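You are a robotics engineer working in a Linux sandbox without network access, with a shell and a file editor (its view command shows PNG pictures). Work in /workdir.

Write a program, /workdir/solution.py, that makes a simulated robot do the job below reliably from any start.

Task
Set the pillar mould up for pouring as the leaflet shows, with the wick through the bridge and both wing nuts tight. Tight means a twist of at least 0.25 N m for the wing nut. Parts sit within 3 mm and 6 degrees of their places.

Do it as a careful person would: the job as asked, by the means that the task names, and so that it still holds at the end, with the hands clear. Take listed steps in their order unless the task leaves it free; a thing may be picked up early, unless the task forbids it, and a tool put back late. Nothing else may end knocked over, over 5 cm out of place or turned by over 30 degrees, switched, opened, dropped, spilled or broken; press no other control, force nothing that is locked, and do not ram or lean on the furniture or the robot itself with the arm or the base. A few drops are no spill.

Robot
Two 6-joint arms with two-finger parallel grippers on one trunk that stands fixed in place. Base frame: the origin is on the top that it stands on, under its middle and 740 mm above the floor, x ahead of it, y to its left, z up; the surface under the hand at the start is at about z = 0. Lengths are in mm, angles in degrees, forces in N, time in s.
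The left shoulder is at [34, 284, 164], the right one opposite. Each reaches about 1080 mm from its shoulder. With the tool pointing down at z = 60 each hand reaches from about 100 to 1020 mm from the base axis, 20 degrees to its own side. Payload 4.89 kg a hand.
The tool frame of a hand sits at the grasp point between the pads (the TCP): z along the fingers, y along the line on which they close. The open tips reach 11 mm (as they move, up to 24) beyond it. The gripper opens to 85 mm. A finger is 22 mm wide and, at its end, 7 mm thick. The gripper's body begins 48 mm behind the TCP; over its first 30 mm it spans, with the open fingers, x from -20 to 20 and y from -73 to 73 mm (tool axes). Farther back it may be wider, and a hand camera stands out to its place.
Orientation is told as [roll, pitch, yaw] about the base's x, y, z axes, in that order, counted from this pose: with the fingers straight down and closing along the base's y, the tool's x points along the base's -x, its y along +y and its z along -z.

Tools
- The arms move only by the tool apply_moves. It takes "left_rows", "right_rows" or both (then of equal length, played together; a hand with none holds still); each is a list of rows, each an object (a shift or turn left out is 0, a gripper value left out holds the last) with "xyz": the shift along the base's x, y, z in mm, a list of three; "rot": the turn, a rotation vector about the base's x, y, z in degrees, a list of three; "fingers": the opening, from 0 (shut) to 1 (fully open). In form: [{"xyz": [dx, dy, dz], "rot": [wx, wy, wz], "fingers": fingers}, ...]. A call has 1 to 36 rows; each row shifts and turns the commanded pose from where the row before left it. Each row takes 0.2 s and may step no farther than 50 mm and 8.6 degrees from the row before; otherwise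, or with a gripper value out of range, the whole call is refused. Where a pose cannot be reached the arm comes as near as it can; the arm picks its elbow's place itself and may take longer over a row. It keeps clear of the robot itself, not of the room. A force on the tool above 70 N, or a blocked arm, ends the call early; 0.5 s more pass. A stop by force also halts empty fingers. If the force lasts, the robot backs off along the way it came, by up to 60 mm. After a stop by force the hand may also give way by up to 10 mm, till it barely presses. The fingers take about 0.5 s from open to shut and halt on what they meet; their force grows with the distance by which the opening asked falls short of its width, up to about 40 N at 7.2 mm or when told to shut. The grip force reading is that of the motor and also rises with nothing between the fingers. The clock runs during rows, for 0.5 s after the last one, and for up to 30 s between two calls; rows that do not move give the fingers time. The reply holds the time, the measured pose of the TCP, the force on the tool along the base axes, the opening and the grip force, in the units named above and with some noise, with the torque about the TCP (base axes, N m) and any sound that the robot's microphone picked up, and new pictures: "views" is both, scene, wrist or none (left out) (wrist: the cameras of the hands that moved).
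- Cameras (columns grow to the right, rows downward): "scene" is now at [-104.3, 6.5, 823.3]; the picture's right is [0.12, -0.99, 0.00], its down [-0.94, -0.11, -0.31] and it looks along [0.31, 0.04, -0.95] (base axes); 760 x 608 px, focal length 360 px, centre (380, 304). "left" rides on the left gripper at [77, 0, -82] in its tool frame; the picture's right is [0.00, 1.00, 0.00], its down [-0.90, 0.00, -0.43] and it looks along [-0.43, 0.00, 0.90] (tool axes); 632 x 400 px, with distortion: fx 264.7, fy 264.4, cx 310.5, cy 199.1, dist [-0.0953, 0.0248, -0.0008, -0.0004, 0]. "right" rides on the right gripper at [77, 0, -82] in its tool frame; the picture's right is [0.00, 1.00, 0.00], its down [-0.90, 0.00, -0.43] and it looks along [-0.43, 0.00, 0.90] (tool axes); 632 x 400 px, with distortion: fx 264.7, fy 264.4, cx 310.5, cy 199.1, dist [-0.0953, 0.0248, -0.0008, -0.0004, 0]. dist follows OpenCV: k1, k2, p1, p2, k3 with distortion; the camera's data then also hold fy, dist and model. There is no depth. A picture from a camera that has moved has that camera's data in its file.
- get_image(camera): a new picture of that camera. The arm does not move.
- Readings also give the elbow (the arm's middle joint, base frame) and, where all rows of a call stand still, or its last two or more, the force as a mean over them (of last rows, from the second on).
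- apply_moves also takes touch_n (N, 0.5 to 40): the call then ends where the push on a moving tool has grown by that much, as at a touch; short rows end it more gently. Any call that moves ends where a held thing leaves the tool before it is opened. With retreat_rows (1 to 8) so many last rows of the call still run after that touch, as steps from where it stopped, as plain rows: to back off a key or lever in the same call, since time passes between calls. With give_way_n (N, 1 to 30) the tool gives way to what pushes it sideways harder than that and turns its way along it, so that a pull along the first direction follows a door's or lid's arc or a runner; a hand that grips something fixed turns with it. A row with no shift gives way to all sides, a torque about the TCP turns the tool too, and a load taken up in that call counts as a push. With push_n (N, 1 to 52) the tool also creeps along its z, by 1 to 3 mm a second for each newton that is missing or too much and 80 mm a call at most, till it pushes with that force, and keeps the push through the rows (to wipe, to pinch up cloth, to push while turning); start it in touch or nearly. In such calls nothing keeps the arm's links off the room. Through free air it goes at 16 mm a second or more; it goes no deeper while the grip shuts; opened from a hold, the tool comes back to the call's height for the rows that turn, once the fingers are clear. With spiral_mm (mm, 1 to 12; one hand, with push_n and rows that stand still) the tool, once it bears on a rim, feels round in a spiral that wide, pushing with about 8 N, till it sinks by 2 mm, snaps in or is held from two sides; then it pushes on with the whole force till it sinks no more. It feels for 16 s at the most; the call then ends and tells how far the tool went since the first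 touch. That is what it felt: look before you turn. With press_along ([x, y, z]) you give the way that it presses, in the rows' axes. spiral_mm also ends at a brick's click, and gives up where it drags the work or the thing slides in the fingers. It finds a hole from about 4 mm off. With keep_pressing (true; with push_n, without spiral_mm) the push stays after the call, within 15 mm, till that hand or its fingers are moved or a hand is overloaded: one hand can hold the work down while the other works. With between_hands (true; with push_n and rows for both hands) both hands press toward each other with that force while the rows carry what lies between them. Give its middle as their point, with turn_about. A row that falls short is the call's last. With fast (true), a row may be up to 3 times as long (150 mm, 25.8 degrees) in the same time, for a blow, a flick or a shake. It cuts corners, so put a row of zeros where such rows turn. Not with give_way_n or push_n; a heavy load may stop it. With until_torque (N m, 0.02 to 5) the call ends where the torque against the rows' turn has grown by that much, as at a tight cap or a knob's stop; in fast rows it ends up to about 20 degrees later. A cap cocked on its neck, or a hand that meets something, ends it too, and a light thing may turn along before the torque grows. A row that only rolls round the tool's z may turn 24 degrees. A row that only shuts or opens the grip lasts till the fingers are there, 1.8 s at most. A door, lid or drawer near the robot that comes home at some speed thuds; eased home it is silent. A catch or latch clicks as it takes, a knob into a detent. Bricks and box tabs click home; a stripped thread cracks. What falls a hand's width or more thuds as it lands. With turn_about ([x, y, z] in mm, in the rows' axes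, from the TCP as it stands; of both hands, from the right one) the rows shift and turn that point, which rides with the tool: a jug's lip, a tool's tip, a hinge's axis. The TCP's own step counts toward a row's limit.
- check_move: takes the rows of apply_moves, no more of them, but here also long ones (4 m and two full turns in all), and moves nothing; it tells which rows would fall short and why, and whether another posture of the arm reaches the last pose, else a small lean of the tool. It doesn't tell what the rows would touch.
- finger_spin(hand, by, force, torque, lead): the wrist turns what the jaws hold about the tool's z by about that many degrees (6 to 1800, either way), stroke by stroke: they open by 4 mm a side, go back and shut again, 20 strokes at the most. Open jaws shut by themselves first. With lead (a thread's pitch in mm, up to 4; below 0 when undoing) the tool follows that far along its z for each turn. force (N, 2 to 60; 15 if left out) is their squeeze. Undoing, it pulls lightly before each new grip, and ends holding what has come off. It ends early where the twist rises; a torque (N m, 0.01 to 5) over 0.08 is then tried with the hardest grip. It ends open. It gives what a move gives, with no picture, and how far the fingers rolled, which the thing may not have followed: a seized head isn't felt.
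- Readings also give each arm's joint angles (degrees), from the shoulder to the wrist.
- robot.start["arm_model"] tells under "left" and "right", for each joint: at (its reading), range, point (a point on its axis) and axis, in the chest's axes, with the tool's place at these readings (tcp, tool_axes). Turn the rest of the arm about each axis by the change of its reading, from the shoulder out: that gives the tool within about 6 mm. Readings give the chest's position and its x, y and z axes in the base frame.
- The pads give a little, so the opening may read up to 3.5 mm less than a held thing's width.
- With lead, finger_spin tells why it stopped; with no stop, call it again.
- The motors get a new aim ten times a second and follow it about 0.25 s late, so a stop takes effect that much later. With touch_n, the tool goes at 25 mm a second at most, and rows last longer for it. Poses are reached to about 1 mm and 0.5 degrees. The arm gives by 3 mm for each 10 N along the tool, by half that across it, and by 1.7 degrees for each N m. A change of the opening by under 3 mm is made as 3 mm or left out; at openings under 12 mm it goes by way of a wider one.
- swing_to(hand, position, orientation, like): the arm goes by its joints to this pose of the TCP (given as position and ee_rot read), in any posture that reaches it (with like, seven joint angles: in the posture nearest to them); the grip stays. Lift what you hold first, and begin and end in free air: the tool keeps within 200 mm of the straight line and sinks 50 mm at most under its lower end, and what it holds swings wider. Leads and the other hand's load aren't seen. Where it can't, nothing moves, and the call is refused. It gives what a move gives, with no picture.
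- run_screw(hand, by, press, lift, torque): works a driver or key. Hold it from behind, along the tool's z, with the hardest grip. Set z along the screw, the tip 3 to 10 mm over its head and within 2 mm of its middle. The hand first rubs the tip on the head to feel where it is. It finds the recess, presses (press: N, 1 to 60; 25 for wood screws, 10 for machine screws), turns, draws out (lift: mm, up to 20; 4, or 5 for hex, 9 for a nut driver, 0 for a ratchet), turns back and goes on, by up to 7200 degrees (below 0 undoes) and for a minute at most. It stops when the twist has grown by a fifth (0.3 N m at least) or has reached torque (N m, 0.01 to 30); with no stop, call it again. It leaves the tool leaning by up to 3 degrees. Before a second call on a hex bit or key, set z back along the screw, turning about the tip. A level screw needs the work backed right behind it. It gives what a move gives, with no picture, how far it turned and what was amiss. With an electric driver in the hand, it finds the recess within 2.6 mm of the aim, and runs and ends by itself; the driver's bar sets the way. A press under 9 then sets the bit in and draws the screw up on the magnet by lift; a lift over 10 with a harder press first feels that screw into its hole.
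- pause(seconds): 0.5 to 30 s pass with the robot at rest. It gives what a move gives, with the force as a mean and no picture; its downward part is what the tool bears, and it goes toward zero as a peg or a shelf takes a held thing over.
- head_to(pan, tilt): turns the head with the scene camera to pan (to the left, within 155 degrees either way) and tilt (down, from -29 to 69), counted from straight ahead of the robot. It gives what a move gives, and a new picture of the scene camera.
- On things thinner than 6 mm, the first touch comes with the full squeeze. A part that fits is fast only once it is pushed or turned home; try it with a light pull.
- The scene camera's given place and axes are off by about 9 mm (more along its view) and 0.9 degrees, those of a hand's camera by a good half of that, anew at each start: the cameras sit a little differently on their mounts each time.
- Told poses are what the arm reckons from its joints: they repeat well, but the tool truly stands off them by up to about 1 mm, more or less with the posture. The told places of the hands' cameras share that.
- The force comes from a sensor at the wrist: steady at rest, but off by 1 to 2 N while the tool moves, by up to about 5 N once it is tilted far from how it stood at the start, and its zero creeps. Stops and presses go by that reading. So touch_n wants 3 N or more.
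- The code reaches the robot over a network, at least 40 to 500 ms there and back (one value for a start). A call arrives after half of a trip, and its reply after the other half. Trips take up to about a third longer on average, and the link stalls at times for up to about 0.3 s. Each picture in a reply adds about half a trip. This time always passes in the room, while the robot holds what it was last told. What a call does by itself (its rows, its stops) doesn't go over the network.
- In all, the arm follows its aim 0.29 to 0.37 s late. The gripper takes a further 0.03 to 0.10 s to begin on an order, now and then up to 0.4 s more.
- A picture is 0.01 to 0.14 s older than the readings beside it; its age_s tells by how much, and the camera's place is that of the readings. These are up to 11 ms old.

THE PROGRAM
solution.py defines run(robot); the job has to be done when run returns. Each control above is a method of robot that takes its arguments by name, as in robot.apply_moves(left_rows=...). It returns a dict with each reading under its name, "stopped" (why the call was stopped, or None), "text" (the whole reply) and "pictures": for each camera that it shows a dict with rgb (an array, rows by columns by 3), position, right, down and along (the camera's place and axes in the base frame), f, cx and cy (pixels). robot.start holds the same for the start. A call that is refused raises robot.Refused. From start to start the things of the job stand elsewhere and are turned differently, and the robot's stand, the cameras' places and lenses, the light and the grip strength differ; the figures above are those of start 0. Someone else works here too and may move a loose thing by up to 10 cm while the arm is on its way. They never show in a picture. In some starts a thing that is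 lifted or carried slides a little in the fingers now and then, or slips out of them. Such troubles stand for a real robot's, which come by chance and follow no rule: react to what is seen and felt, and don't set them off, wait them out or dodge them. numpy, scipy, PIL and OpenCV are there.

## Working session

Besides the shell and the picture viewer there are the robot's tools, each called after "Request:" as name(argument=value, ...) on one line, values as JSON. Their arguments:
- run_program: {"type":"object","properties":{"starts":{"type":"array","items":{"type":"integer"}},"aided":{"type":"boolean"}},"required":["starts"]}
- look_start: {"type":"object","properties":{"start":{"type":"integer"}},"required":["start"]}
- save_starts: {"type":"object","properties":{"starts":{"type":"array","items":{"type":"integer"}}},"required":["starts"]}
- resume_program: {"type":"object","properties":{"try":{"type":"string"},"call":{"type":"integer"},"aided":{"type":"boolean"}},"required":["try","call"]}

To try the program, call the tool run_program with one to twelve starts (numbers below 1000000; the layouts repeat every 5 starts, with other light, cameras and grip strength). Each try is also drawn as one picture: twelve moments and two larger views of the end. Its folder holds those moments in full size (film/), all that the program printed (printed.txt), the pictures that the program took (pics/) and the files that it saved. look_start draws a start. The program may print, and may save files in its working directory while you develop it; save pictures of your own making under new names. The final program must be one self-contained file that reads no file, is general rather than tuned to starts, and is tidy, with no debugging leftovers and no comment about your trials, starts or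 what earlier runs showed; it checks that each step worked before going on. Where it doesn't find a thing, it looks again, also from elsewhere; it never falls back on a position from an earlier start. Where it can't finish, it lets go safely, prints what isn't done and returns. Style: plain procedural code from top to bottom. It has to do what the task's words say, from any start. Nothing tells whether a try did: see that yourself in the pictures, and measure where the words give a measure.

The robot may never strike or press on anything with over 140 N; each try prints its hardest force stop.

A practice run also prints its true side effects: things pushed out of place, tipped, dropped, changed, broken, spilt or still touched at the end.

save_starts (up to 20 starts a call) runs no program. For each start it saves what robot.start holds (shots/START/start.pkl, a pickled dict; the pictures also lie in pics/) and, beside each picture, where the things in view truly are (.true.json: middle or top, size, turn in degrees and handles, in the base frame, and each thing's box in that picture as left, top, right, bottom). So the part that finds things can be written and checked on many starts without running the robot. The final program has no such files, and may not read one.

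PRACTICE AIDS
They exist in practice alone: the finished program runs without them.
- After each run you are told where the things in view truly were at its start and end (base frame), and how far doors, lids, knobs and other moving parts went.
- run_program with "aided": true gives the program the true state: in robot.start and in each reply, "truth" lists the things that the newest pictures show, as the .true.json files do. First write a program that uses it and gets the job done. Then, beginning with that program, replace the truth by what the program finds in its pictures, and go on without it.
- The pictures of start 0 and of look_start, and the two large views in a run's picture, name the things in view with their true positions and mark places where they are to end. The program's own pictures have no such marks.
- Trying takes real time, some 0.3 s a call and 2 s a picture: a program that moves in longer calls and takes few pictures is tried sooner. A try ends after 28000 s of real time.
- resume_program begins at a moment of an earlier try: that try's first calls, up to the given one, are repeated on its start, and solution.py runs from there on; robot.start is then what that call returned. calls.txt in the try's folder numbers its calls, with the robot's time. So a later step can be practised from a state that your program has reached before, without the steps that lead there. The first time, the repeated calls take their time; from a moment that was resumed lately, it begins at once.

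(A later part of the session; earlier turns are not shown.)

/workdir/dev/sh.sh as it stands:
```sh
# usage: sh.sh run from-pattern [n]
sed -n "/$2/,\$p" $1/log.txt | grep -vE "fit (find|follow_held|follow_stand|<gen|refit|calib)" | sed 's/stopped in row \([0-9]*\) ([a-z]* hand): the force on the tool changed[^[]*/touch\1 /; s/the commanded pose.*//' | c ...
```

```bash
cd /workdir/runs; ls -d 047*; sh ../dev/sh.sh 047_start117 "===== bridge" 110
```

```text
047_start107
047_start110
047_start111
047_start112
047_start113
047_start114
047_start115
047_start116
047_start117
047_start118
047_start119
047_start120
===== bridge
LOOK 094_bridge_look_from t 667.2 [ 150.3 -230.3  290. ] yaw -90 w 85.0
LOOK 095_bridge_look_from t 673.6 [149.8  19.8 290.5] yaw -90 w 85.0
   PLAN bridge yaw -87 lean [0. 0. 0.] gap 42
LOOK 096_bridge_pick t 677.9 [ 229.3 -202.8  174.2] yaw -88 w 39.9
LOOK 097_bridge_pick t 680.6 [ 187.9 -180.1   80.4] yaw -88 w 39.9
   come_down 6 ok [ 188.7 -179.3   58.4] yaw -87 F [0.5 0.7 0.6] Tz 0.01 w 39.9 
   sink 13 ok [ 188.4 -179.2   45. ] yaw -87 F [1.4 0.5 1.2] Tz -0.02 w 39.9 
LOOK 098_bridge_pick t 688.6 [ 188.4 -179.2   45. ] yaw -87 w 39.9
   grip 3 ok [ 187.5 -179.4   45.9] yaw -87 F [1.4 0.7 0.6] Tz -0.02 w 17.8 
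LOOK 099_bridge_pick t 696.1 [ 187.5 -179.4   45.9] yaw -87 w 17.8
   fit pick bridge q 0.60 [ 187.2 -179.8   20. ] moved [ 0.1 -0.3  0. ] [-0. -0.  0.] err [0.2 0.2 0. ] yaw 0 tilt 0
   WAY bridge ground 20 [28, 28, 28, 28, 28, 28, 28, 28, 28, 43, 86, 99, 139, 150, 160, 160, 160]
   bring 26 stopped in row 4 (left hand): the held thing left the tool; the comman [ 225.7 -142.3   53.4] yaw -94 F [0.6 0.9 1.3] Tz 0.00 w 0.0 
TROUBLE ( bridge: the arm was stopped on its way: stopped in row 4 (left hand): the held thing left the tool; 
LOOK 100_bridge_seated t 708.6 [148.6  25.9 199.9] yaw -94 w 0.0
LOOK 101_bridge_seated t 712.3 [148.4  25.7 200.1] yaw -107 w 0.0
LOOK 102_bridge_seated t 718.2 [148.3  26.  200.2] yaw -7 w 0.0
LOOK 103_bridge_look_from t 722.8 [ 150.8 -230.3  290. ] yaw -90 w 85.0
   CHANGES [(2349, [229.0, -147.0])] [([230.0, -152.0, 4.0], 0)]
LOOK 104_bridge_look_from t 726.0 [149.5  19.5 290.3] yaw -90 w 85.0
   CHANGES [(34, [138.0, 104.0]), (946, [227.0, -135.0])] [([230.0, -152.0, 4.0], 0)]
LOOK 105_bridge_look_from t 731.4 [ 249.4 -147.1  200.1] yaw -0 w 85.0
LOOK 106_bridge_find_dropped t 734.0 [ 248.9 -106.9  190.1] yaw 50 w 85.0
LOOK 107_bridge_find_dropped t 736.6 [ 239.6 -216.3  199.7] yaw 0 w 85.0
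LOOK 108_bridge_find_dropped t 739.0 [ 259.  -196.4  239.9] yaw -45 w 85.0
LOOK 109_bridge_look_from t 745.3 [157.6 103.9 200.5] yaw -1 w 85.0
LOOK 110_bridge_find_dropped t 747.9 [158.6 144.6 189.3] yaw 50 w 85.0
LOOK 111_bridge_find_dropped t 750.5 [147.9  34.7 200.2] yaw 0 w 85.0
LOOK 112_bridge_find_dropped t 753.0 [168.3  55.1 239.8] yaw -45 w 85.0
   ANY bridge at [138.4 104.5] q 0.06 [ 85.   49.3 143.3] tilt 34 xz 0.03 [([230.0, -152.0, 4.0], 0)]
LOOK 113_bridge_look_from t 771.1 [ 150.2 -230.   289.4] yaw -90 w 85.0
LOOK 114_bridge_look_from t 776.6 [ 240.4 -270.4  290. ] yaw -70 w 85.0
   PLAN bridge yaw -86 lean [0. 0. 0.] gap 38
LOOK 115_bridge_pick t 783.1 [ 272.7 -175.2  175.5] yaw -86 w 40.2
LOOK 116_bridge_pick t 785.8 [ 232.4 -152.    80.7] yaw -88 w 40.2
   come_down 6 touch6 [ 230.7 -152.2   42.2] yaw -87 F [1.9 0.1 1. ] Tz 0.01 w 40.2 
TROUBLE ( bridge: the fingers met something on their way down
LOOK 117_bridge_seated t 798.0 [148.5  25.3 200. ] yaw -87 w 40.2
LOOK 118_bridge_seated t 801.9 [148.1  26.4 200.2] yaw -107 w 40.2
LOOK 119_bridge_seated t 807.9 [148.2  25.6 199.9] yaw -7 w 40.2
LOOK 120_bridge_look_from t 812.4 [ 150.4 -230.4  289.7] yaw -90 w 85.0
   CHANGES [(2342, [229.0, -147.0])] [([230.0, -152.0, 4.0], 0)]
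LOOK 121_bridge_look_from t 815.7 [149.6  19.6 290.2] yaw -90 w 85.0
   CHANGES [(31, [139.0, 104.0]), (960, [226.0, -136.0])] [([230.0, -152.0, 4.0], 0)]
LOOK 122_bridge_look_from t 821.1 [ 249.7 -146.8  199.5] yaw -0 w 85.0
LOOK 123_bridge_find_dropped t 823.7 [ 248.6 -107.4  189.9] yaw 50 w 85.0
LOOK 124_bridge_find_dropped t 826.3 [ 238.3 -217.7  199.1] yaw -0 w 85.0
LOOK 125_bridge_find_dropped t 828.7 [ 259.6 -196.9  240.2] yaw -45 w 85.0
TROUBLE ( bridge: it lies tilted by 0 degrees; setting it right
TROUBLE ( bridge: there is no clear way to stand it up
LOOK 126_bridge_seated t 838.6 [148.8  26.  200.1] yaw -45 w 85.0
LOOK 127_bridge_seated t 843.5 [148.8  25.7 199.9] yaw -107 w 85.0
LOOK 128_bridge_seated t 849.5 [148.9  25.7 200.2] yaw -7 w 85.0
LOOK 129_bridge_look_from t 854.0 [ 149.5 -230.3  289.8] yaw -90 w 85.0
   CHANGES [(2313, [229.0, -147.0])] [([230.0, -152.0, 4.0], 0)]
LOOK 130_bridge_look_from t 857.3 [150.5  19.7 290.6] yaw -90 w 85.0
   CHANGES [(961, [226.0, -137.0])] [([230.0, -152.0, 4.0], 0)]
LOOK 131_bridge_look_from t 862.7 [ 249.1 -146.5  199.7] yaw -0 w 85.0
LOOK 132_bridge_find_dropped t 865.3 [ 249.2 -107.6  189.8] yaw 50 w 85.0
LOOK 133_bridge_find_dropped t 867.9 [ 239.2 -217.5  200.7] yaw 0 w 85.0
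LOOK 134_bridge_find_dropped t 870.3 [ 258.7 -197.2  239.4] yaw -45 w 85.0
TROUBLE ( bridge: it lies tilted by 0 degrees; setting it right
TROUBLE ( bridge: there is no clear way to stand it up
LOOK 135_bridge_seated t 879.9 [149.1  25.4 200. ] yaw -45 w 85.0
LOOK 136_bridge_seated t 884.9 [148.3  26.9 200.1] yaw -107 w 85.0
LOOK 137_bridge_seated t 890.8 [148.3  24.7 200.2] yaw -7 w 85.0
LOOK 138_bridge_look_from t 895.4 [ 150.5 -229.7  289.3] yaw -90 w 85.0
   CHANGES [(2236, [230.0, -148.0])] [([230.0, -152.0, 4.0], 0)]
LOOK 139_bridge_look_from t 898.6 [149.5  20.  290.8] yaw -90 w 85.0
   CHANGES [(960, [227.0, -136.0])] [([230.0, -152.0, 4.0], 0)]
LOOK 140_bridge_look_from t 904.1 [ 249.8 -148.4  200. ] yaw -0 w 85.0
LOOK 141_bridge_find_dropped t 906.7 [ 249.3 -107.9  190.4] yaw 50 w 85.0
LOOK 142_bridge_find_dropped t 909.3 [ 239.2 -217.8  200.4] yaw 0 w 85.0
LOOK 143_bridge_find_dropped t 911.7 [ 259.8 -197.3  239.4] yaw -45 w 85.0
TROUBLE ( bridge: it lies tilted by 0 degrees; setting it right
TROUBLE ( bridge: there is no clear way to stand it up
LOOK 144_bridge_seated t 921.5 [149.   25.8 199.6] yaw -45 w 85.0
LOOK 145_bridge_seated t 926.4 [149.1  25.  200. ] yaw -107 w 85.0
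LOOK 146_bridge_seated t 932.4 [149.  27. 200.] yaw -7 w 85.0
LOOK 147_bridge_look_from t 936.9 [ 149.9 -230.6  289.9] yaw -90 w 85.0
   CHANGES [(2361, [229.0, -147.0])] [([230.0, -152.0, 4.0], 0)]
LOOK 148_bridge_look_from t 940.2 [149.9  19.9 290.4] yaw -90 w 85.0
   CHANGES [(960, [226.0, -136.0])] [([230.0, -152.0, 4.0], 0)]
LOOK 149_bridge_look_from t 945.6 [ 248.7 -147.4  199.9] yaw -0 w 85.0
LOOK 150_bridge_find_dropped t 948.2 [ 248.3 -106.5  190. ] yaw 50 w 85.0
LOOK 151_bridge_find_dropped t 950.8 [ 237.8 -216.6  199.6] yaw -0 w 85.0
LOOK 152_bridge_find_dropped t 953.2 [ 259.4 -196.6  239.6] yaw -45 w 85.0
TROUBLE ( bridge: it lies tilted by 0 degrees; setting it right
TROUBLE ( bridge: there is no clear way to stand it up
LOOK 153_bridge_seated t 963.0 [148.8  25.4 200.4] yaw -45 w 85.0
LOOK 154_bridge_seated t 968.0 [148.6  25.3 200.2] yaw -107 w 85.0
LOOK 155_bridge_seated t 973.9 [148.6  25.6 199.6] yaw -7 w 85.0
LOOK 156_bridge_look_from t 978.5 [ 151.1 -231.   289.8] yaw -90 w 85.0
   CHANGES [(2289, [229.0, -147.0])] [([230.0, -152.0, 4.0], 0)]
LOOK 157_bridge_look_from t 981.8 [150.   19.6 290.5] yaw -90 w 85.0
   CHANGES [(960, [227.0, -135.0])] [([230.0, -152.0, 4.0], 0)]
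LOOK 158_bridge_look_from t 987.2 [ 249.1 -146.8  200.1] yaw 0 w 85.0
LOOK 159_bridge_find_dropped t 989.8 [ 249.1 -108.1  190.4] yaw 50 w 85.0
LOOK 160_bridge_find_dropped t 992.4 [ 239.6 -216.8  199.5] yaw -0 w 85.0
LOOK 161_bridge_find_dropped t 994.9 [ 259.  -197.5  240.6] yaw -45 w 85.0
TROUBLE ( bridge: it lies tilted by 0 degrees; setting it right
TROUBLE ( bridge: there is no clear way to stand it up
LOOK 162_bridge_seated t 1004.5 [148.   26.4 200.9] yaw -45 w 85.0
LOOK 163_bridge_seated t 1009.5 [148.1  25.6 200. ] yaw -107 w 85.0
LOOK 164_bridge_seated t 1015.5 [148.   25.8 199.7] yaw -7 w 85.0
LOOK 165_bridge_look_from t 1020.0 [ 150.7 -230.6  290.4] yaw -90 w 85.0
   CHANGES [(2339, [229.0, -147.0])] [([230.0, -152.0, 4.0], 0)]
LOOK 166_bridge_look_from t 1023.2 [149.2  19.3 290.3] yaw -90 w 85.0
   CHANGES [(29, [140.0, 104.0]), (965, [227.0, -136.0])] [([230.0, -152.0, 4.0], 0)]
```

```bash
cd /workdir/runs; sh ../dev/sh.sh 047_start118 "===== nut" 400 | awk '/===== nut/{n++} n>=2' | grep -v "tighten" | head -150
```

```text
===== nut
LOOK 102_nut_look_from t 918.4 [ 149.9 -230.   289.8] yaw -90 w 84.8
LOOK 103_nut_look_from t 922.5 [150.2  20.1 289. ] yaw -90 w 84.8
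   PLAN nut yaw -100 lean [0. 0. 0.] gap 66
LOOK 104_nut_pick t 926.8 [ 116.1 -244.3  175.7] yaw -100 w 36.4
LOOK 105_nut_pick t 929.4 [  82.6 -211.5   72.6] yaw -100 w 36.4
   come_down 6 ok [  83.4 -211.8   50.4] yaw -100 F [ 0.  -0.2  0.6] Tz 0.01 w 36.4 
   sink 12 ok [  83.5 -212.    38.1] yaw -100 F [-0.2  0.2 -0.4] Tz 0.02 w 36.4 
LOOK 106_nut_pick t 937.3 [  83.5 -212.    38.1] yaw -100 w 36.4
   grip 3 ok [  83.3 -212.1   37.6] yaw -100 F [-0.1  0.2  0.1] Tz 0.01 w 16.0 
LOOK 107_nut_pick t 945.4 [  83.3 -212.1   37.6] yaw -100 w 16.0
   fit pick nut q 0.39 [  83.5 -212.    12. ] moved [0.2 0.2 0. ] [-0.   0.   0.6] err [-0.5 -0.  -0. ] yaw 1 tilt 1
   WAY nut ground 20 [28, 28, 28, 28, 28, 28, 28, 28, 28, 28, 28, 28, 28, 28, 28, 28, 28, 28, 28, 28, 28, 28, 28, 28, 28, 28, 28, 28, 28, 28, 34, 42, 42, 64, 64, 145, 160
   bring 68 stopped in row 20 (left hand): the held thing left the tool; the comma [ 127.  -171.5   54.8] yaw -11 F [-0.4  0.2  0.4] Tz 0.00 w 7.2 
TROUBLE ( nut: the arm was stopped on its way: stopped in row 20 (left hand): the held thing left the tool; 
LOOK 108_nut_seated t 961.8 [150.1  74.3 199.9] yaw -11 w 7.2
LOOK 109_nut_seated t 968.1 [149.   74.4 199.7] yaw -107 w 7.2
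LOOK 110_nut_seated t 975.1 [148.9  75.1 200.2] yaw -7 w 7.2
LOOK 111_nut_look_from t 980.3 [ 149.4 -230.2  289.7] yaw -90 w 85.2
   CHANGES [(304, [123.0, -173.0])] [([154.0, -37.0, 139.0], 0), ([123.0, -173.0, 22.0], 0)]
LOOK 112_nut_look_from t 983.6 [150.9  19.5 289.1] yaw -90 w 85.2
   CHANGES [(98, [121.0, -177.0])] [([154.0, -37.0, 139.0], 0), ([123.0, -173.0, 22.0], 0)]
LOOK 113_nut_look_from t 989.1 [ 142.1 -172.7  200.4] yaw -0 w 85.2
LOOK 114_nut_find_dropped t 991.7 [ 142.7 -133.6  189.2] yaw 50 w 85.2
LOOK 115_nut_find_dropped t 994.4 [ 133.  -243.5  200. ] yaw 0 w 85.2
LOOK 116_nut_find_dropped t 996.9 [ 152.7 -223.4  239.7] yaw -45 w 85.2
LOOK 117_nut_look_from t 1000.5 [ 150.  -230.   290.2] yaw -90 w 85.2
   PLAN nut yaw -7 lean [0. 0. 0.] gap 42
LOOK 118_nut_pick t 1006.8 [ 151.8 -136.5  175.3] yaw -7 w 36.0
LOOK 119_nut_pick t 1009.4 [ 122.5 -172.8   73.5] yaw -10 w 36.0
   come_down 6 ok [ 122.2 -173.3   49.8] yaw -7 F [-0.1  0.3  0.9] Tz 0.02 w 36.0 
   sink 12 ok [ 122.3 -173.    37.8] yaw -7 F [ 0.6  0.1 -0.4] Tz 0.01 w 36.0 
LOOK 120_nut_pick t 1017.4 [ 122.3 -173.    37.9] yaw -7 w 36.0
   grip 3 ok [ 122.3 -173.2   37.6] yaw -7 F [0.  0.2 0.3] Tz 0.00 w 16.0 
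LOOK 121_nut_pick t 1025.2 [ 122.3 -173.2   37.6] yaw -7 w 16.0
   fit pick nut q 0.57 [ 122.3 -173.7   12. ] moved [ 0.2 -0.4  0. ] [-0.  -0.  -1.5] err [-0.7  0.3  0. ] yaw -0 tilt 1
   WAY nut ground 20 [28, 28, 28, 28, 28, 28, 28, 28, 28, 28, 28, 28, 28, 28, 28, 28, 28, 28, 28, 28, 28, 28, 28, 33, 41, 41, 63, 63, 107, 152, 160, 160]
   bring 51 stopped in row 1 (left hand): the held thing left the tool; the comman [231.3 109.1  66.6] yaw 61 F [0.5 0.4 0. ] Tz 0.00 w 8.0 
TROUBLE ( nut: the arm was stopped on its way: stopped in row 1 (left hand): the held thing left the tool; 
LOOK 122_nut_seated t 1052.3 [148.7  74.5 199.6] yaw 61 w 8.0
LOOK 123_nut_seated t 1061.1 [149.2  74.8 199.6] yaw -107 w 8.0
LOOK 124_nut_seated t 1068.3 [148.5  74.4 200.1] yaw -7 w 8.0
LOOK 125_nut_look_from t 1073.9 [ 149.8 -229.9  290.5] yaw -90 w 84.8
   CHANGES [] [([154.0, -37.0, 139.0], 0), ([263.0, 80.0, 7.0], 121)]
LOOK 126_nut_look_from t 1077.2 [150.4  19.9 289. ] yaw -90 w 84.8
   CHANGES [(254, [258.0, 82.0])] [([154.0, -37.0, 139.0], 0), ([263.0, 80.0, 7.0], 121)]
LOOK 127_nut_look_from t 1082.5 [277.9  81.  199.4] yaw -0 w 84.8
LOOK 128_nut_find_dropped t 1085.2 [277.6 121.3 190.7] yaw 50 w 84.8
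LOOK 129_nut_find_dropped t 1087.8 [267.6  11.9 199.2] yaw -0 w 84.8
LOOK 130_nut_find_dropped t 1090.3 [287.8  31.7 239.9] yaw -45 w 84.8
   ANY nut at [257.7  81.7] q 0.35 [261.4  81.    8.8] tilt 93 xz 0.01 [([154.0, -37.0, 139.0], 0), ([263.0, 80.0, 7.0], 121)]
TROUBLE ( nut: it lies tilted by 93 degrees; setting it right
   TURN ([267.0, 75.0, 25.0], -46, 15) ([232.0, 194.0, 40.0], 104, -45)
   come_down 26 ok [267.1  75.   33.1] yaw -46 F [0.8 1.1 1.4] Tz 0.05 w 54.0 
   sink 13 touch13 [267.3  74.9  22.3] yaw -46 F [0.8 1.2 1.8] Tz 0.08 w 54.0 
   grip 3 ok [267.2  74.7  25.6] yaw -46 F [0.8 1.2 0.9] Tz 0.04 w 37.2 
   sink 35 touch23 [233.3 194.3  40.4] yaw 104 F [3.1 3.6 5.4] Tz 0.37 w 37.2 
   grip 3 ok [233.3 194.2  40.3] yaw 104 F [3.6 3.8 5. ] Tz 0.41 w 54.0 
LOOK 131_nut_look_from t 1147.7 [ 150.3 -229.9  290.6] yaw -90 w 84.8
   CHANGES [] [([154.0, -37.0, 139.0], 0), ([229.0, 216.0, 19.0], 121)]
LOOK 132_nut_look_from t 1151.0 [150.   20.9 288.6] yaw -90 w 84.8
   CHANGES [] [([154.0, -37.0, 139.0], 0), ([229.0, 216.0, 19.0], 121)]
LOOK 133_nut_look_from t 1154.4 [ 150.5 -230.4  289.6] yaw -90 w 84.8
LOOK 134_nut_look_from t 1158.0 [ 239.7 -270.3  290.1] yaw -70 w 84.8
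LOOK 135_nut_look_from t 1162.3 [  89.7 -200.   300.7] yaw -110 w 84.8
LOOK 136_nut_look_from t 1167.7 [229.8 -40.3 299.1] yaw -15 w 84.8
LOOK 137_nut_look_from t 1187.5 [150.3 229.5 289.9] yaw 90 w 84.8
LOOK 138_nut_look_from t 1191.3 [240.  269.8 290. ] yaw 70 w 84.8
LOOK 139_nut_look_from t 1195.3 [ 90.4 200.4 299.9] yaw 110 w 84.8
LOOK 140_nut_look_from t 1200.6 [229.   39.3 299.7] yaw 15 w 84.8
TROUBLE ( nut: there is no clear way to take it
LOOK 141_nut_seated t 1207.8 [149.4  74.3 199.9] yaw 15 w 84.8
LOOK 142_nut_seated t 1210.4 [148.7  75.5 199.7] yaw 7 w 84.8
LOOK 143_nut_seated t 1216.9 [148.8  75.1 200.2] yaw 107 w 84.8
LOOK 144_nut_look_from t 1240.5 [ 150.3 -230.5  290.1] yaw -90 w 84.8
   CHANGES [] [([154.0, -37.0, 139.0], 0), ([229.0, 216.0, 19.0], 121)]
LOOK 145_nut_look_from t 1243.9 [150.   20.1 288.5] yaw -90 w 84.8
   CHANGES [] [([154.0, -37.0, 139.0], 0), ([229.0, 216.0, 19.0], 121)]
LOOK 146_nut_look_from t 1247.2 [ 150.  -230.3  289.9] yaw -90 w 84.8
LOOK 147_nut_look_from t 1250.7 [ 240.6 -269.6  289.8] yaw -70 w 84.8
LOOK 148_nut_look_from t 1254.6 [  90.1 -200.2  299.8] yaw -110 w 84.8
LOOK 149_nut_look_from t 1259.8 [230.4 -40.4 300. ] yaw -15 w 84.8
LOOK 150_nut_look_from t 1279.8 [149.9 229.9 290. ] yaw 90 w 84.8
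LOOK 151_nut_look_from t 1283.3 [239.8 270.  290.2] yaw 70 w 84.8
LOOK 152_nut_look_from t 1287.2 [ 89.7 200.2 300.2] yaw 110 w 84.8
LOOK 153_nut_look_from t 1292.5 [229.9  40.2 299.6] yaw 15 w 84.8
TROUBLE ( nut: it was not found standing anywhere
LOOK 154_nut_seated t 1299.7 [151.1  74.8 200.5] yaw 15 w 84.8
LOOK 155_nut_seated t 1301.8 [151.4  75.6 199.8] yaw 7 w 84.8
LOOK 156_nut_seated t 1308.3 [151.5  75.4 199.7] yaw 107 w 84.8
LOOK 157_nut_look_from t 1332.1 [ 150.8 -230.2  290. ] yaw -90 w 84.8
   CHANGES [] [([154.0, -37.0, 139.0], 0), ([229.0, 216.0, 19.0], 121)]
LOOK 158_nut_look_from t 1335.5 [150.   18.8 289.1] yaw -90 w 84.8
   CHANGES [] [([154.0, -37.0, 139.0], 0), ([229.0, 216.0, 19.0], 121)]
LOOK 159_nut_look_from t 1338.8 [ 149.8 -228.9  290. ] yaw -90 w 84.8
LOOK 160_nut_look_from t 1342.3 [ 240.3 -270.1  290.2] yaw -70 w 84.8
LOOK 161_nut_look_from t 1346.4 [  89.8 -199.6  299.7] yaw -110 w 84.8
LOOK 162_nut_look_from t 1351.8 [230.2 -40.6 299.5] yaw -15 w 84.8
LOOK 163_nut_look_from t 1371.5 [150.  230.  290.4] yaw 90 w 84.8
LOOK 164_nut_look_from t 1375.1 [239.8 269.8 289.7] yaw 70 w 84.8
LOOK 165_nut_look_from t 1379.2 [ 90.9 200.2 299.9] yaw 110 w 84.8
   PLAN nut yaw 42 lean [0. 0. 0.] gap 42
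LOOK 166_nut_pick t 1384.7 [228.4 265.9 175.7] yaw 43 w 36.8
LOOK 167_nut_pick t 1387.6 [239.8 221.9  72.7] yaw 80 w 36.8
TROUBLE ( nut: it is not where it was seen
LOOK 168_nut_seated t 1396.5 [151.6  75.3 200.1] yaw 80 w 36.8
LOOK 169_nut_seated t 1403.1 [151.7  75.1 200.3] yaw 7 w 36.8
LOOK 170_nut_seated t 1409.6 [150.8  74.7 199.8] yaw 107 w 36.8
LOOK 171_nut_look_from t 1433.2 [ 150.4 -230.9  289.5] yaw -89 w 84.8
   CHANGES [] [([154.0, -37.0, 139.0], 0), ([229.0, 216.0, 19.0], 121)]
LOOK 172_nut_look_from t 1436.6 [150.4  20.2 289. ] yaw -91 w 84.8
   CHANGES [] [([154.0, -37.0, 139.0], 0), ([229.0, 216.0, 19.0], 121)]
LOOK 173_nut_look_from t 1440.0 [ 149.5 -230.3  290.1] yaw -90 w 84.8
LOOK 174_nut_look_from t 1443.4 [ 240.5 -269.6  290.9] yaw -70 w 84.8
LOOK 175_nut_look_from t 1447.2 [  89.9 -199.9  299.8] yaw -110 w 84.8
LOOK 176_nut_look_from t 1452.5 [230.2 -40.8 299.6] yaw -15 w 84.8
LOOK 177_nut_look_from t 1472.1 [150.  229.5 289.7] yaw 90 w 85.2
LOOK 178_nut_look_from t 1475.6 [240.1 269.9 290.5] yaw 70 w 85.2
LOOK 179_nut_look_from t 1479.5 [ 89.9 200.3 300.1] yaw 110 w 85.2
LOOK 180_nut_look_from t 1484.8 [230.7  39.6 300. ] yaw 15 w 85.2
TROUBLE ( nut: it was not found standing anywhere
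LOOK 181_nut_seated t 1491.9 [151.   75.4 199.6] yaw 15 w 85.2
LOOK 182_nut_seated t 1494.1 [151.8  75.1 200.7] yaw 7 w 85.2
LOOK 183_nut_seated t 1500.6 [151.9  74.7 199.6] yaw 107 w 85.2
LOOK 184_nut_look_from t 1524.2 [ 150.3 -229.6  289.5] yaw -90 w 84.8
   CHANGES [] [([154.0, -37.0, 139.0], 0), ([229.0, 216.0, 19.0], 121)]
LOOK 185_nut_look_from t 1527.5 [150.1  19.8 289. ] yaw -91 w 84.8
   CHANGES [] [([154.0, -37.0, 139.0], 0), ([229.0, 216.0, 19.0], 121)]
LOOK 186_nut_look_from t 1530.8 [ 150.6 -230.1  290.1] yaw -90 w 84.8
LOOK 187_nut_look_from t 1534.3 [ 240.  -269.7  290.4] yaw -70 w 84.8
LOOK 188_nut_look_from t 1538.4 [  89.8 -200.5  299.7] yaw -110 w 84.8
LOOK 189_nut_look_from t 1543.6 [230.4 -39.8 299.5] yaw -15 w 84.8
LOOK 190_nut_look_from t 1563.4 [149.5 229.6 290.2] yaw 90 w 85.2
LOOK 191_nut_look_from t 1566.9 [240.3 270.4 290.1] yaw 70 w 85.2
LOOK 192_nut_look_from t 1570.9 [ 91.  200.  300.1] yaw 110 w 85.2
LOOK 193_nut_look_from t 1576.2 [229.3  40.7 299.8] yaw 15 w 85.2
TROUBLE ( nut: there is no clear way to take it
LOOK 194_nut_seated t 1583.5 [151.3  74.8 200.5] yaw 15 w 85.2
LOOK 195_nut_seated t 1585.9 [150.9  76.2 199.8] yaw 7 w 85.2
LOOK 196_nut_seated t 1592.4 [150.8  74.6 199.6] yaw 107 w 85.2
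LOOK 197_nut_look_from t 1615.9 [ 150.4 -229.4  290. ] yaw -90 w 84.8
   CHANGES [] [([154.0, -37.0, 139.0], 0), ([229.0, 216.0, 19.0], 121)]
LOOK 198_nut_look_from t 1619.3 [150.   19.9 288.9] yaw -90 w 84.8
   CHANGES [] [([154.0, -37.0, 139.0], 0), ([229.0, 216.0, 19.0], 121)]
LOOK 199_nut_look_from t 1622.6 [ 150.2 -230.   289.9] yaw -90 w 84.8
LOOK 200_nut_look_from t 1626.2 [ 240.2 -269.7  289.8] yaw -70 w 84.8
LOOK 201_nut_look_from t 1630.1 [  90.6 -200.3  299.7] yaw -110 w 84.8
LOOK 202_nut_look_from t 1635.4 [228.3 -39.6 300. ] yaw -15 w 84.8
LOOK 203_nut_look_from t 1655.1 [149.8 229.3 290. ] yaw 90 w 85.2
LOOK 204_nut_look_from t 1658.6 [240.7 270.  290.2] yaw 70 w 85.2
```

```bash
cd /workdir/runs; sh ../dev/sh.sh 047_start107 "===== shell" 500 | awk '/===== shell/{n++} n>=2' | grep -v "_seated\|look_from\|find_dropped" | head -110
```

```text
===== shell
   PLAN shell yaw 98 lean [0. 0. 0.] gap 89
LOOK 041_shell_pick t 302.8 [148.7 307.3 207.1] yaw 98 w 23.9
LOOK 042_shell_pick t 305.3 [191.6 288.1 150.4] yaw 100 w 23.9
   come_down 6 ok [191.6 288.2 128.5] yaw 99 F [0.6 0.6 0.7] Tz 0.01 w 23.9 
   sink 12 ok [191.9 288.4 116.2] yaw 99 F [0.7 0.  1.3] Tz 0.00 w 23.9 
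LOOK 043_shell_pick t 313.6 [191.9 288.4 116.3] yaw 99 w 23.9
   grip 3 ok [191.8 288.4 116.4] yaw 99 F [-0.1  0.2  1. ] Tz 0.00 w 6.1 
LOOK 044_shell_pick t 321.7 [191.8 288.4 116.4] yaw 99 w 6.1
   fit pick shell q 0.70 [170.  285.1  12. ] moved [0.3 0.4 0. ] [-0.   0.  -1.3] err [0.5 0.  0. ] yaw -0 tilt 0
   WAY shell ground 34.0 [43, 43, 43, 43, 43, 43, 43, 43, 43, 43, 43, 43, 43, 43, 43, 43, 43, 43, 43, 43, 43, 43, 43, 43, 53, 53]
   bring 54 stopped in row 36 (right hand): the held thing left the tool; the comm [ 86.3 133.9 146.9] yaw -39 F [ 0.2 -0.2  0.3] Tz 0.00 w 0.0 
TROUBLE ( shell: the arm was stopped on its way: stopped in row 36 (right hand): the held thing left the tool; 
   CHANGES [(3113, [138.0, 168.0]), (544, [264.0, 316.0]), (304, [185.0, 339.0])] [([139.0, 172.0, 27.0], 90), ([161.0, 26.0, 62.0], 0)]
   CHANGES [(1410, [141.0, 169.0]), (602, [187.0, 369.0])] [([139.0, 172.0, 27.0], 90), ([161.0, 26.0, 62.0], 0)]
   ANY shell at [138.1 168.4] q 0.60 [141.6 167.8  24.3] tilt 91 xz 0.93 [([139.0, 172.0, 27.0], 90), ([161.0, 26.0, 62.0], 0)]
TROUBLE ( shell: it lies tilted by 91 degrees; setting it right
   TURN ([149.0, 171.0, 33.0], -155, -45) ([94.0, 185.0, 65.0], 175, 46)
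   come_down 26 ok [149.7 170.6  37.7] yaw -155 F [ 1.1 -1.3  1.3] Tz -0.16 w 74.3 
   sink 11 touch11 [149.7 170.3  30. ] yaw -155 F [ 1.5 -1.2  1.6] Tz -0.14 w 74.3 
   grip 3 ok [149.9 170.3  34.8] yaw -155 F [ 1.7 -1.5  1.2] Tz -0.18 w 53.1 
   go 30 stopped in row 12 (right hand): the held thing left the tool; the comm [148.6 170.2 280.1] yaw -156 F [ 2.1 -1.3  0. ] Tz -0.20 w 0.0 
TROUBLE ( shell: the arm was stopped on its way: stopped in row 12 (right hand): the held thing left the tool; 
   CHANGES [(3383, [138.0, 159.0]), (521, [263.0, 315.0]), (298, [186.0, 339.0])] [([139.0, 164.0, 27.0], 89), ([161.0, 26.0, 62.0], 0)]
   CHANGES [(1513, [140.0, 159.0]), (600, [186.0, 369.0])] [([139.0, 164.0, 27.0], 89), ([161.0, 26.0, 62.0], 0)]
   ANY shell at [138.5 159. ] q 0.60 [142.2 160.3  23.7] tilt 90 xz 0.92 [([139.0, 164.0, 27.0], 89), ([161.0, 26.0, 62.0], 0)]
TROUBLE ( shell: it lies tilted by 90 degrees; setting it right
   TURN ([150.0, 164.0, 32.0], -154, -45) ([94.0, 184.0, 65.0], 176, 45)
   come_down 26 ok [149.8 163.3  39.4] yaw -154 F [ 1.5 -1.8  1. ] Tz -0.23 w 73.9 
   sink 13 touch12 [150.2 163.4  29.9] yaw -154 F [ 1.1 -1.4  1.8] Tz -0.12 w 73.9 
   grip 3 ok [149.8 163.6  35.4] yaw -154 F [ 0.6 -1.8  4.4] Tz -0.23 w 51.2 
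   go 6 stopped in row 6 (right hand): the held thing left the tool; the comma [150.5 163.5  55.9] yaw -154 F [ 1.6 -1.5  5.3] Tz -0.14 w 0.0 
TROUBLE ( shell: the arm was stopped on its way: stopped in row 6 (right hand): the held thing left the tool; 
   go 10 stopped in row 3 (right hand): the held thing left the tool; the comma [149.5 163.  110.6] yaw -154 F [ 1.2 -0.9  0.2] Tz -0.14 w 0.0 
TROUBLE ( shell: the arm was stopped on its way: stopped in row 3 (right hand): the held thing left the tool; 
   CHANGES [(3512, [132.0, 147.0]), (523, [263.0, 315.0]), (301, [185.0, 339.0])] [([135.0, 153.0, 20.0], 91), ([161.0, 26.0, 62.0], 0)]
   CHANGES [(1444, [132.0, 143.0]), (601, [186.0, 370.0])] [([135.0, 153.0, 20.0], 91), ([161.0, 26.0, 62.0], 0)]
   ANY shell at [132.5 147.4] q 0.52 [136.1 152.7  19. ] tilt 92 xz 0.96 [([135.0, 153.0, 20.0], 91), ([161.0, 26.0, 62.0], 0)]
TROUBLE ( shell: it lies tilted by 92 degrees; setting it right
   TURN ([144.0, 156.0, 28.0], -158, -45) ([93.0, 185.0, 65.0], 172, 47)
   come_down 26 ok [143.4 156.1  33.3] yaw -157 F [ 1.5 -1.3  1.6] Tz -0.15 w 74.3 
   sink 12 touch7 [143.7 156.1  30. ] yaw -157 F [ 0.9 -1.5  2.1] Tz -0.11 w 74.3 
TROUBLE ( shell: the fingers met something on their way down
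   CHANGES [(3583, [132.0, 147.0]), (552, [264.0, 315.0]), (303, [185.0, 339.0])] [([135.0, 153.0, 20.0], 91), ([161.0, 26.0, 62.0], 0)]
   CHANGES [(1452, [132.0, 143.0]), (607, [186.0, 369.0])] [([135.0, 153.0, 20.0], 91), ([161.0, 26.0, 62.0], 0)]
   ANY shell at [132.5 147.1] q 0.56 [136.2 152.7  18.4] tilt 92 xz 0.96 [([135.0, 153.0, 20.0], 91), ([161.0, 26.0, 62.0], 0)]
TROUBLE ( shell: it lies tilted by 92 degrees; setting it right
TROUBLE ( shell: there is no clear way to stand it up
   CHANGES [(3541, [132.0, 147.0]), (528, [263.0, 315.0]), (300, [185.0, 339.0])] [([135.0, 153.0, 20.0], 91), ([161.0, 26.0, 62.0], 0)]
   CHANGES [(31, [-114.0, -2.0]), (1432, [132.0, 143.0]), (590, [186.0, 369.0])] [([135.0, 153.0, 20.0], 91), ([161.0, 26.0, 62.0], 0)]
   ANY shell at [132.  147.5] q 0.54 [136.2 153.   18.4] tilt 92 xz 0.96 [([135.0, 153.0, 20.0], 91), ([161.0, 26.0, 62.0], 0)]
TROUBLE ( shell: it lies tilted by 92 degrees; setting it right
TROUBLE ( shell: there is no clear way to stand it up
   CHANGES [(3546, [132.0, 147.0]), (524, [263.0, 315.0]), (298, [186.0, 339.0])] [([135.0, 153.0, 20.0], 91), ([161.0, 26.0, 62.0], 0)]
   CHANGES [(992, [116.0, 136.0]), (447, [169.0, 159.0]), (610, [186.0, 369.0])] [([135.0, 153.0, 20.0], 91), ([161.0, 26.0, 62.0], 0)]
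   ANY shell at [132.2 147.5] q 0.45 [136.  152.4  16.6] tilt 88 xz 0.99 [([135.0, 153.0, 20.0], 91), ([161.0, 26.0, 62.0], 0)]
TROUBLE ( shell: it lies tilted by 88 degrees; setting it right
TROUBLE ( shell: there is no clear way to stand it up
   CHANGES [(3611, [132.0, 147.0]), (522, [263.0, 314.0]), (301, [186.0, 339.0])] [([135.0, 153.0, 20.0], 91), ([161.0, 26.0, 62.0], 0)]
   CHANGES [(25, [-121.0, -2.0]), (1450, [132.0, 142.0]), (585, [186.0, 369.0])] [([135.0, 153.0, 20.0], 91), ([161.0, 26.0, 62.0], 0)]
   ANY shell at [131.9 147. ] q 0.43 [135.6 152.9  18.3] tilt 86 xz 0.99 [([135.0, 153.0, 20.0], 91), ([161.0, 26.0, 62.0], 0)]
TROUBLE ( shell: it lies tilted by 86 degrees; setting it right
TROUBLE ( shell: there is no clear way to stand it up
   CHANGES [(3598, [133.0, 147.0]), (532, [264.0, 315.0]), (300, [186.0, 339.0])] [([135.0, 153.0, 20.0], 91), ([161.0, 26.0, 62.0], 0)]
   CHANGES [(52, [-311.0, 107.0]), (1458, [132.0, 143.0]), (96, [-354.0, 220.0]), (604, [186.0, 369.0])] [([135.0, 153.0, 20.0], 91), ([161.0, 26.0, 62.0], 0)]
   ANY shell at [132.7 147.3] q 0.45 [136.1 152.4  17. ] tilt 88 xz 0.99 [([135.0, 153.0, 20.0], 91), ([161.0, 26.0, 62.0], 0)]
TROUBLE ( shell: it lies tilted by 88 degrees; setting it right
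TROUBLE ( shell: there is no clear way to stand it up
TROUBLE ( Stopped: the shell could not be mounted. Not done: shell, band, collar, bridge, nut, nut
```

```bash
cd /workdir/runs; sh ../dev/sh.sh 047_start116 "===== nut" 500 | awk '/===== nut/{n++} n>=2' | grep -v "look_from\|find_dropped\|tighten [0-9] ok" | cut -c1-150| head -90; echo; sh ../dev/sh.sh 047_start120 "===== collar" 30
```

```text
===== nut
   PLAN nut yaw -84 lean [0. 0. 0.] gap 138
LOOK 102_nut_pick t 867.3 [  84.5 -298.9  175.1] yaw -84 w 36.5
LOOK 103_nut_pick t 869.9 [  41.6 -277.2   73.2] yaw -80 w 36.5
   come_down 6 ok [  42.4 -278.1   49.4] yaw -84 F [ 0.3 -0.2 -0.1] Tz 0.01 w 36.5 
   sink 11 ok [  42.6 -278.1   38.8] yaw -84 F [-0.1 -0.2  0.2] Tz 0.00 w 36.5 
LOOK 104_nut_pick t 877.1 [  42.6 -278.1   39. ] yaw -84 w 36.5
   grip 3 ok [  42.6 -279.2   37.4] yaw -84 F [ 0.9 -1.1  0.2] Tz 0.00 w 15.9 
LOOK 105_nut_pick t 884.5 [  42.6 -279.2   37.4] yaw -84 w 15.9
   fit pick nut q 0.32 [  42.2 -278.7   12. ] moved [ 0.1 -0.4 -0. ] [ 0.   0.  -0.1] err [-0.8 -0.7  0. ] yaw 0 tilt 0
   WAY nut ground 20 [45, 28, 28, 28, 28, 28, 28, 28, 28, 28, 28, 28, 28, 28, 28, 28, 28, 28, 28, 33, 33, 41, 41, 54, 100, 117, 146, 160, 160]
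   bring 60 ok [170.5  53.7 184.7] yaw 63 F [ 0.6 -0.6 -0.2] Tz 0.00 w 15.9 
LOOK 106_nut_put t 914.7 [170.5  53.7 184.7] yaw 63 w 15.9
   HELD nut [ -0.1  -0.  -28. ] [-0.1  1.1 -0. ] true [ -0.9   0.1 -25.7] yaw -0 tilt 0
LOOK 107_nut_put t 917.7 [170.9  52.3 177.5] yaw 64 w 15.9
   HELD nut [  1.1   0.  -30.1] [-0.1  0.8 -0. ] true [ -1.    0.7 -25.5] yaw -1 tilt 1
   sink 17 touch15 [170.   51.1 167.4] yaw 63 F [ 0.4 -0.6  0.5] Tz 0.01 w 15.9 
   grip 3 ok [170.   51.1 167.3] yaw 63 F [ 0.3 -0.4 -0.2] Tz 0.01 w 45.9 
   tighten 14 ok [171.2  53.2 160.2] yaw -117 F [ 3.6 -0.9  0.4] Tz 0.00 w 15.9 
   tighten 14 ok [170.8  53.5 161.1] yaw -117 F [3.  2.8 3.5] Tz 0.01 w 15.9 
   tighten 14 ok [170.9  52.2 160.7] yaw -118 F [-0.5 -0.5  3.2] Tz 0.02 w 15.9 
   tighten 14 ok [170.9  52.5 160.2] yaw -117 F [ 0.3 -0.5  3. ] Tz 0.01 w 15.9 
   tighten 14 ok [170.9  52.7 159.5] yaw -117 F [-0.1 -0.7  3. ] Tz 0.02 w 15.9 
   tighten 14 ok [170.9  52.6 158.9] yaw -117 F [ 1.1 -0.1  2.6] Tz 0.02 w 15.7 
   tighten 14 ok [170.5  52.9 158.5] yaw -117 F [2.7 0.8 2.6] Tz 0.02 w 15.7 
   tighten 14 ok [171.4  52.7 157.8] yaw -118 F [ 1.4 -0.6  2.5] Tz 0.02 w 15.7 
   tighten 14 ok [171.3  52.5 157.7] yaw -117 F [-0.4  3.1 -0.2] Tz 0.00 w 15.7 
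   tighten 14 ok [171.7  52.9 157.3] yaw -117 F [ 0.5 -0.9 -0.1] Tz 0.00 w 15.7 
   tighten 14 ok [171.3  52.6 157. ] yaw -117 F [ 0.7 -1.1  0.5] Tz -0.01 w 15.7 
   tighten 14 ok [171.5  52.5 157.2] yaw -117 F [-0.1  2.8 -1. ] Tz 0.00 w 15.7 
   tighten 14 ok [171.7  52.6 157. ] yaw -117 F [ 0.3 -0.5 -0.6] Tz 0.00 w 15.7 
   tighten 14 ok [172.   52.9 157.9] yaw -117 F [ 0.2 -0.4 -1.3] Tz -0.01 w 15.7 
   tighten 14 ok [171.7  53.1 156.2] yaw -117 F [-1.2  2.   0.4] Tz -0.01 w 15.1 
   tighten 14 ok [171.7  52.8 156.8] yaw -117 F [-0.2 -0.6  0.4] Tz 0.00 w 14.9 
   grip 3 ok [171.7  52.8 156.8] yaw -117 F [ 0.4 -0.5 -0.1] Tz 0.00 w 45.9 
TROUBLE ( nut: the nut does not bind
LOOK 108_nut_seated t 1054.2 [170.8  52.  200.3] yaw -117 w 45.9
   fit seated nut q 0.41 [171.   51.8 128.2] moved [ 0.1 -0.2 -0.8] [0.  0.  0.6] err [ 0.  -1.2 -0.8] yaw -10 tilt 0
   fit seated nut q 0.52 [171.1  51.8 128.1] moved [ 0.1 -0.4 -0.9] [ 0.   0.  -4.7] err [ 0.1 -1.2 -0.9] yaw -0 tilt 0
   sink 30 ok [171.1  51.7 156.3] yaw 63 F [ 0.6 -0.8 -0.5] Tz 0.01 w 45.9 
   tighten 14 ok [171.   52.5 157.1] yaw -117 F [ 0.4 -1.   3.2] Tz 0.01 w 14.9 
   tighten 14 ok [170.9  53.1 156.3] yaw -118 F [2.5 3.3 0.2] Tz -0.01 w 14.9 
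   tighten 14 ok [171.3  52.7 157.2] yaw -117 F [ 1.6  2.8 -0.4] Tz -0.01 w 14.9 
   tighten 14 ok [171.3  52.6 156.9] yaw -117 F [ 2.6  2.8 -1. ] Tz 0.00 w 14.9 
   tighten 14 ok [171.   53.4 157.1] yaw -117 F [ 0.7 -3.7 -0.5] Tz 0.00 w 14.9 
   tighten 14 ok [171.6  53.1 157.5] yaw -117 F [0.4 0.9 0.5] Tz -0.01 w 14.9 
   tighten 14 ok [171.8  52.5 157.3] yaw -117 F [-1.9  2.7  0.6] Tz 0.01 w 14.9 
   tighten 14 ok [171.   53.2 157. ] yaw -117 F [1.3 1.1 0.4] Tz 0.00 w 14.9 
   tighten 14 ok [171.8  53.2 156.6] yaw -117 F [ 0.7 -1.6 -0.1] Tz 0.00 w 14.9 
   tighten 14 ok [171.9  52.7 157.5] yaw -118 F [-2.   2.3 -0.6] Tz 0.01 w 14.9 
   tighten 14 ok [171.2  53.1 157.2] yaw -117 F [ 1.5 -1.  -1.1] Tz 0.00 w 14.9 
   tighten 14 ok [171.9  53.2 157.2] yaw -117 F [ 1.2 -1.2 -0.2] Tz 0.00 w 14.9 
   tighten 14 ok [172.   52.6 157.8] yaw -117 F [-1.5  2.9  0.2] Tz 0.00 w 14.9 
   tighten 14 ok [171.7  52.8 156.7] yaw -117 F [ 0.1 -1.7 -0.6] Tz 0.01 w 14.9 
   tighten 14 ok [171.1  53.2 157.5] yaw -117 F [-3.  -0.3  2.7] Tz 0.05 w 14.9 
   tighten 14 ok [171.5  54.2 157.1] yaw -117 F [ 4.7  2.1 -0.7] Tz 0.03 w 14.9 
   grip 3 ok [171.6  54.2 157. ] yaw -117 F [ 1.2 -0.6 -1.3] Tz 0.00 w 45.9 
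TROUBLE ( nut: the nut does not bind
LOOK 109_nut_seated t 1197.8 [170.3  52.1 200.3] yaw -117 w 45.9
   fit seated nut q 0.37 [170.1  51.2 129.7] moved [ 0.3 -0.8  0.7] [ 0.   0.  -2.4] err [-0.9 -2.8 -3.3] yaw 80 tilt 0
   fit seated nut q 0.35 [170.   51.3 129.7] moved [-0.7 -0.6  0.7] [0.  0.  1.1] err [-1.  -2.7 -3.3] yaw -36 tilt 0
   fit seated nut q 0.45 [169.9  51.  129.3] moved [-1.  -0.6  0.3] [0. 0. 8.] err [-1.1 -3.  -3.7] yaw -14 tilt 0
   fit seated nut q 0.64 [170.1  51.2 129.7] moved [-0.8 -0.3  0.7] [0.  0.  7.6] err [-0.9 -2.8 -3.3] yaw 0 tilt 0
   fit seated nut q 0.63 [170.   51.1 129.5] moved [-1.  -0.1  0.5] [ 0.  0. -7.] err [-1.  -2.9 -3.5] yaw 1 tilt 0
   fit seated nut q 0.42 [170.3  51.8 130.5] moved [-0.3  0.3  1.5] [0.  0.  0.8] err [-0.7 -2.2 -2.5] yaw 23 tilt 0
   fit seated nut q 0.39 [169.9  51.  129.3] moved [-0.7  0.9  0.3] [ 0.  0. -3.] err [-1.1 -3.  -3.7] yaw 65 tilt 0
   sink 29 ok [170.8  51.9 157.3] yaw 63 F [ 0.6 -1.  -0.4] Tz 0.00 w 45.9 
   tighten 14 ok [170.7  53.9 157.1] yaw -117 F [1.3 6.4 3.4] Tz 0.03 w 14.9 
   tighten 14 ok [170.2  54.2 156.9] yaw -117 F [-0.5  6.   0.6] Tz 0.04 w 14.9 
   tighten 14 ok [171.   55.1 156.4] yaw -117 F [ 1.1  4.3 -0.6] Tz 0.04 w 14.9 
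   tighten 14 ok [170.4  54.9 156.2] yaw -117 F [ 1.2  4.2 -0.4] Tz 0.03 w 14.9 
   tighten 14 ok [170.3  55.1 156.3] yaw -117 F [ 1.5  4.5 -0.5] Tz 0.04 w 14.9 
   tighten 14 ok [170.8  55.7 155.9] yaw -117 F [ 1.   4.7 -0.3] Tz 0.10 w 14.9 
   tighten 14 stopped in row 5 (left hand): the torque grew by the amount asked; the [169.3  52.9 156.5] yaw 50 F [ 2.6 -0.6 -1.1] Tz -0.20 w 14.9 
   grip 3 ok [168.   54.3 154. ] yaw -12 F [ 0.9 -0.7 -0.3] Tz 0.00 w 45.9 
LOOK 110_nut_seated t 1289.5 [170.5  51.9 200. ] yaw -12 w 45.9
   fit seated nut q 0.43 [169.9  53.7 128.8] moved [-0.9  0.3 -0.2] [0.  0.  7.8] err [-0.1 -1.3 -0.2] yaw -1 tilt 0
   fit seated nut q 0.52 [169.5  53.7 129.1] moved [-1.1  0.6  0.1] [ 0.  0. -7.] err [-0.5 -1.3  0.1] yaw -0 tilt 0
TROUBLE ( The mould is set up and both wing nuts are tight.

===== collar
LOOK 081_collar_look_from t 574.1 [ 150.5 -231.   290.3] yaw -90 w 85.3
LOOK 082_collar_look_from t 580.2 [150.   19.9 289.2] yaw -90 w 85.3
   PLAN collar yaw -90 lean [0. 0. 0.] gap 14
LOOK 083_collar_pick t 584.4 [ 152.9 -283.5  175.3] yaw -90 w 74.3
LOOK 084_collar_pick t 586.8 [ 113.9 -259.3   70.4] yaw -90 w 74.3
   come_down 6 ok [ 114.3 -258.5   47.4] yaw -90 F [ 0.8 -1.6  0.5] Tz 0.00 w 74.3 
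   sink 12 ok [ 114.2 -258.2   35.4] yaw -90 F [ 0.5 -1.1  0.7] Tz 0.00 w 74.3 
LOOK 085_collar_pick t 594.4 [ 114.2 -258.2   35.5] yaw -90 w 74.3
   grip 3 ok [ 115.1 -258.    35.2] yaw -90 F [ 0.2 -0.8  0.9] Tz -0.01 w 58.0 
LOOK 086_collar_pick t 602.2 [ 115.1 -258.    35.2] yaw -90 w 58.0
   WAY collar ground 20 [28, 28, 28, 28, 28, 28, 28, 28, 28, 28, 28, 28, 46, 95, 118, 152, 156, 160, 160, 156]
   bring 33 ok [187.2  30.5 178.8] yaw -84 F [-0.4 -2.   0.4] Tz 0.00 w 57.5 
LOOK 087_collar_put t 623.8 [187.1  30.4 178.7] yaw -84 w 57.5
   HELD collar [  0.2   0.  -23.2] [-0.2  0.3  0. ] true [  3.2  -0.6 -38.7] yaw 9 tilt 0
   go 11 touch11 [188.5  29.9 140.1] yaw -85 F [ 0.3 -1.1  1.9] Tz 0.00 w 57.5 
TROUBLE ( collar: the arm was stopped on its way: touch11 
   WAY collar ground 20 [156, 156, 156, 146, 121, 98, 93, 57, 32, 28, 28, 28, 28, 28, 28, 28, 28, 28, 28, 28, 28]
   bring 34 ok [ 115.3 -258.5   61. ] yaw -90 F [-0.2 -1.5  0.4] Tz 0.00 w 57.5 
   sink 30 touch10 [ 115.2 -258.7   53.7] yaw -90 F [ 0.6 -1.1  1.5] Tz 0.00 w 57.5 
   grip 3 ok [ 115.2 -258.7   53.7] yaw -90 F [ 0.6 -0.9  0.5] Tz 0.00 w 73.9 
LOOK 088_collar_seated t 664.1 [187.6  30.1 201. ] yaw -90 w 73.9
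LOOK 089_collar_seated t 667.9 [188.1  29.6 199.6] yaw -107 w 73.9
LOOK 090_collar_seated t 673.7 [187.9  31.1 199.8] yaw -7 w 73.9
LOOK 091_collar_look_from t 678.2 [ 150.5 -230.4  289.6] yaw -90 w 84.8
   CHANGES [(338, [116.0, -266.0])] [([115.0, -264.0, 23.0], 0)]
LOOK 092_collar_look_from t 681.5 [149.8  19.2 289. ] yaw -90 w 84.8
   CHANGES [(156, [116.0, -270.0])] [([115.0, -264.0, 23.0], 0)]
LOOK 093_collar_look_from t 686.4 [ 135.6 -265.6  199.9] yaw -0 w 84.8
LOOK 094_collar_find_dropped t 689.0 [ 135.2 -226.   189.8] yaw 50 w 84.8
```

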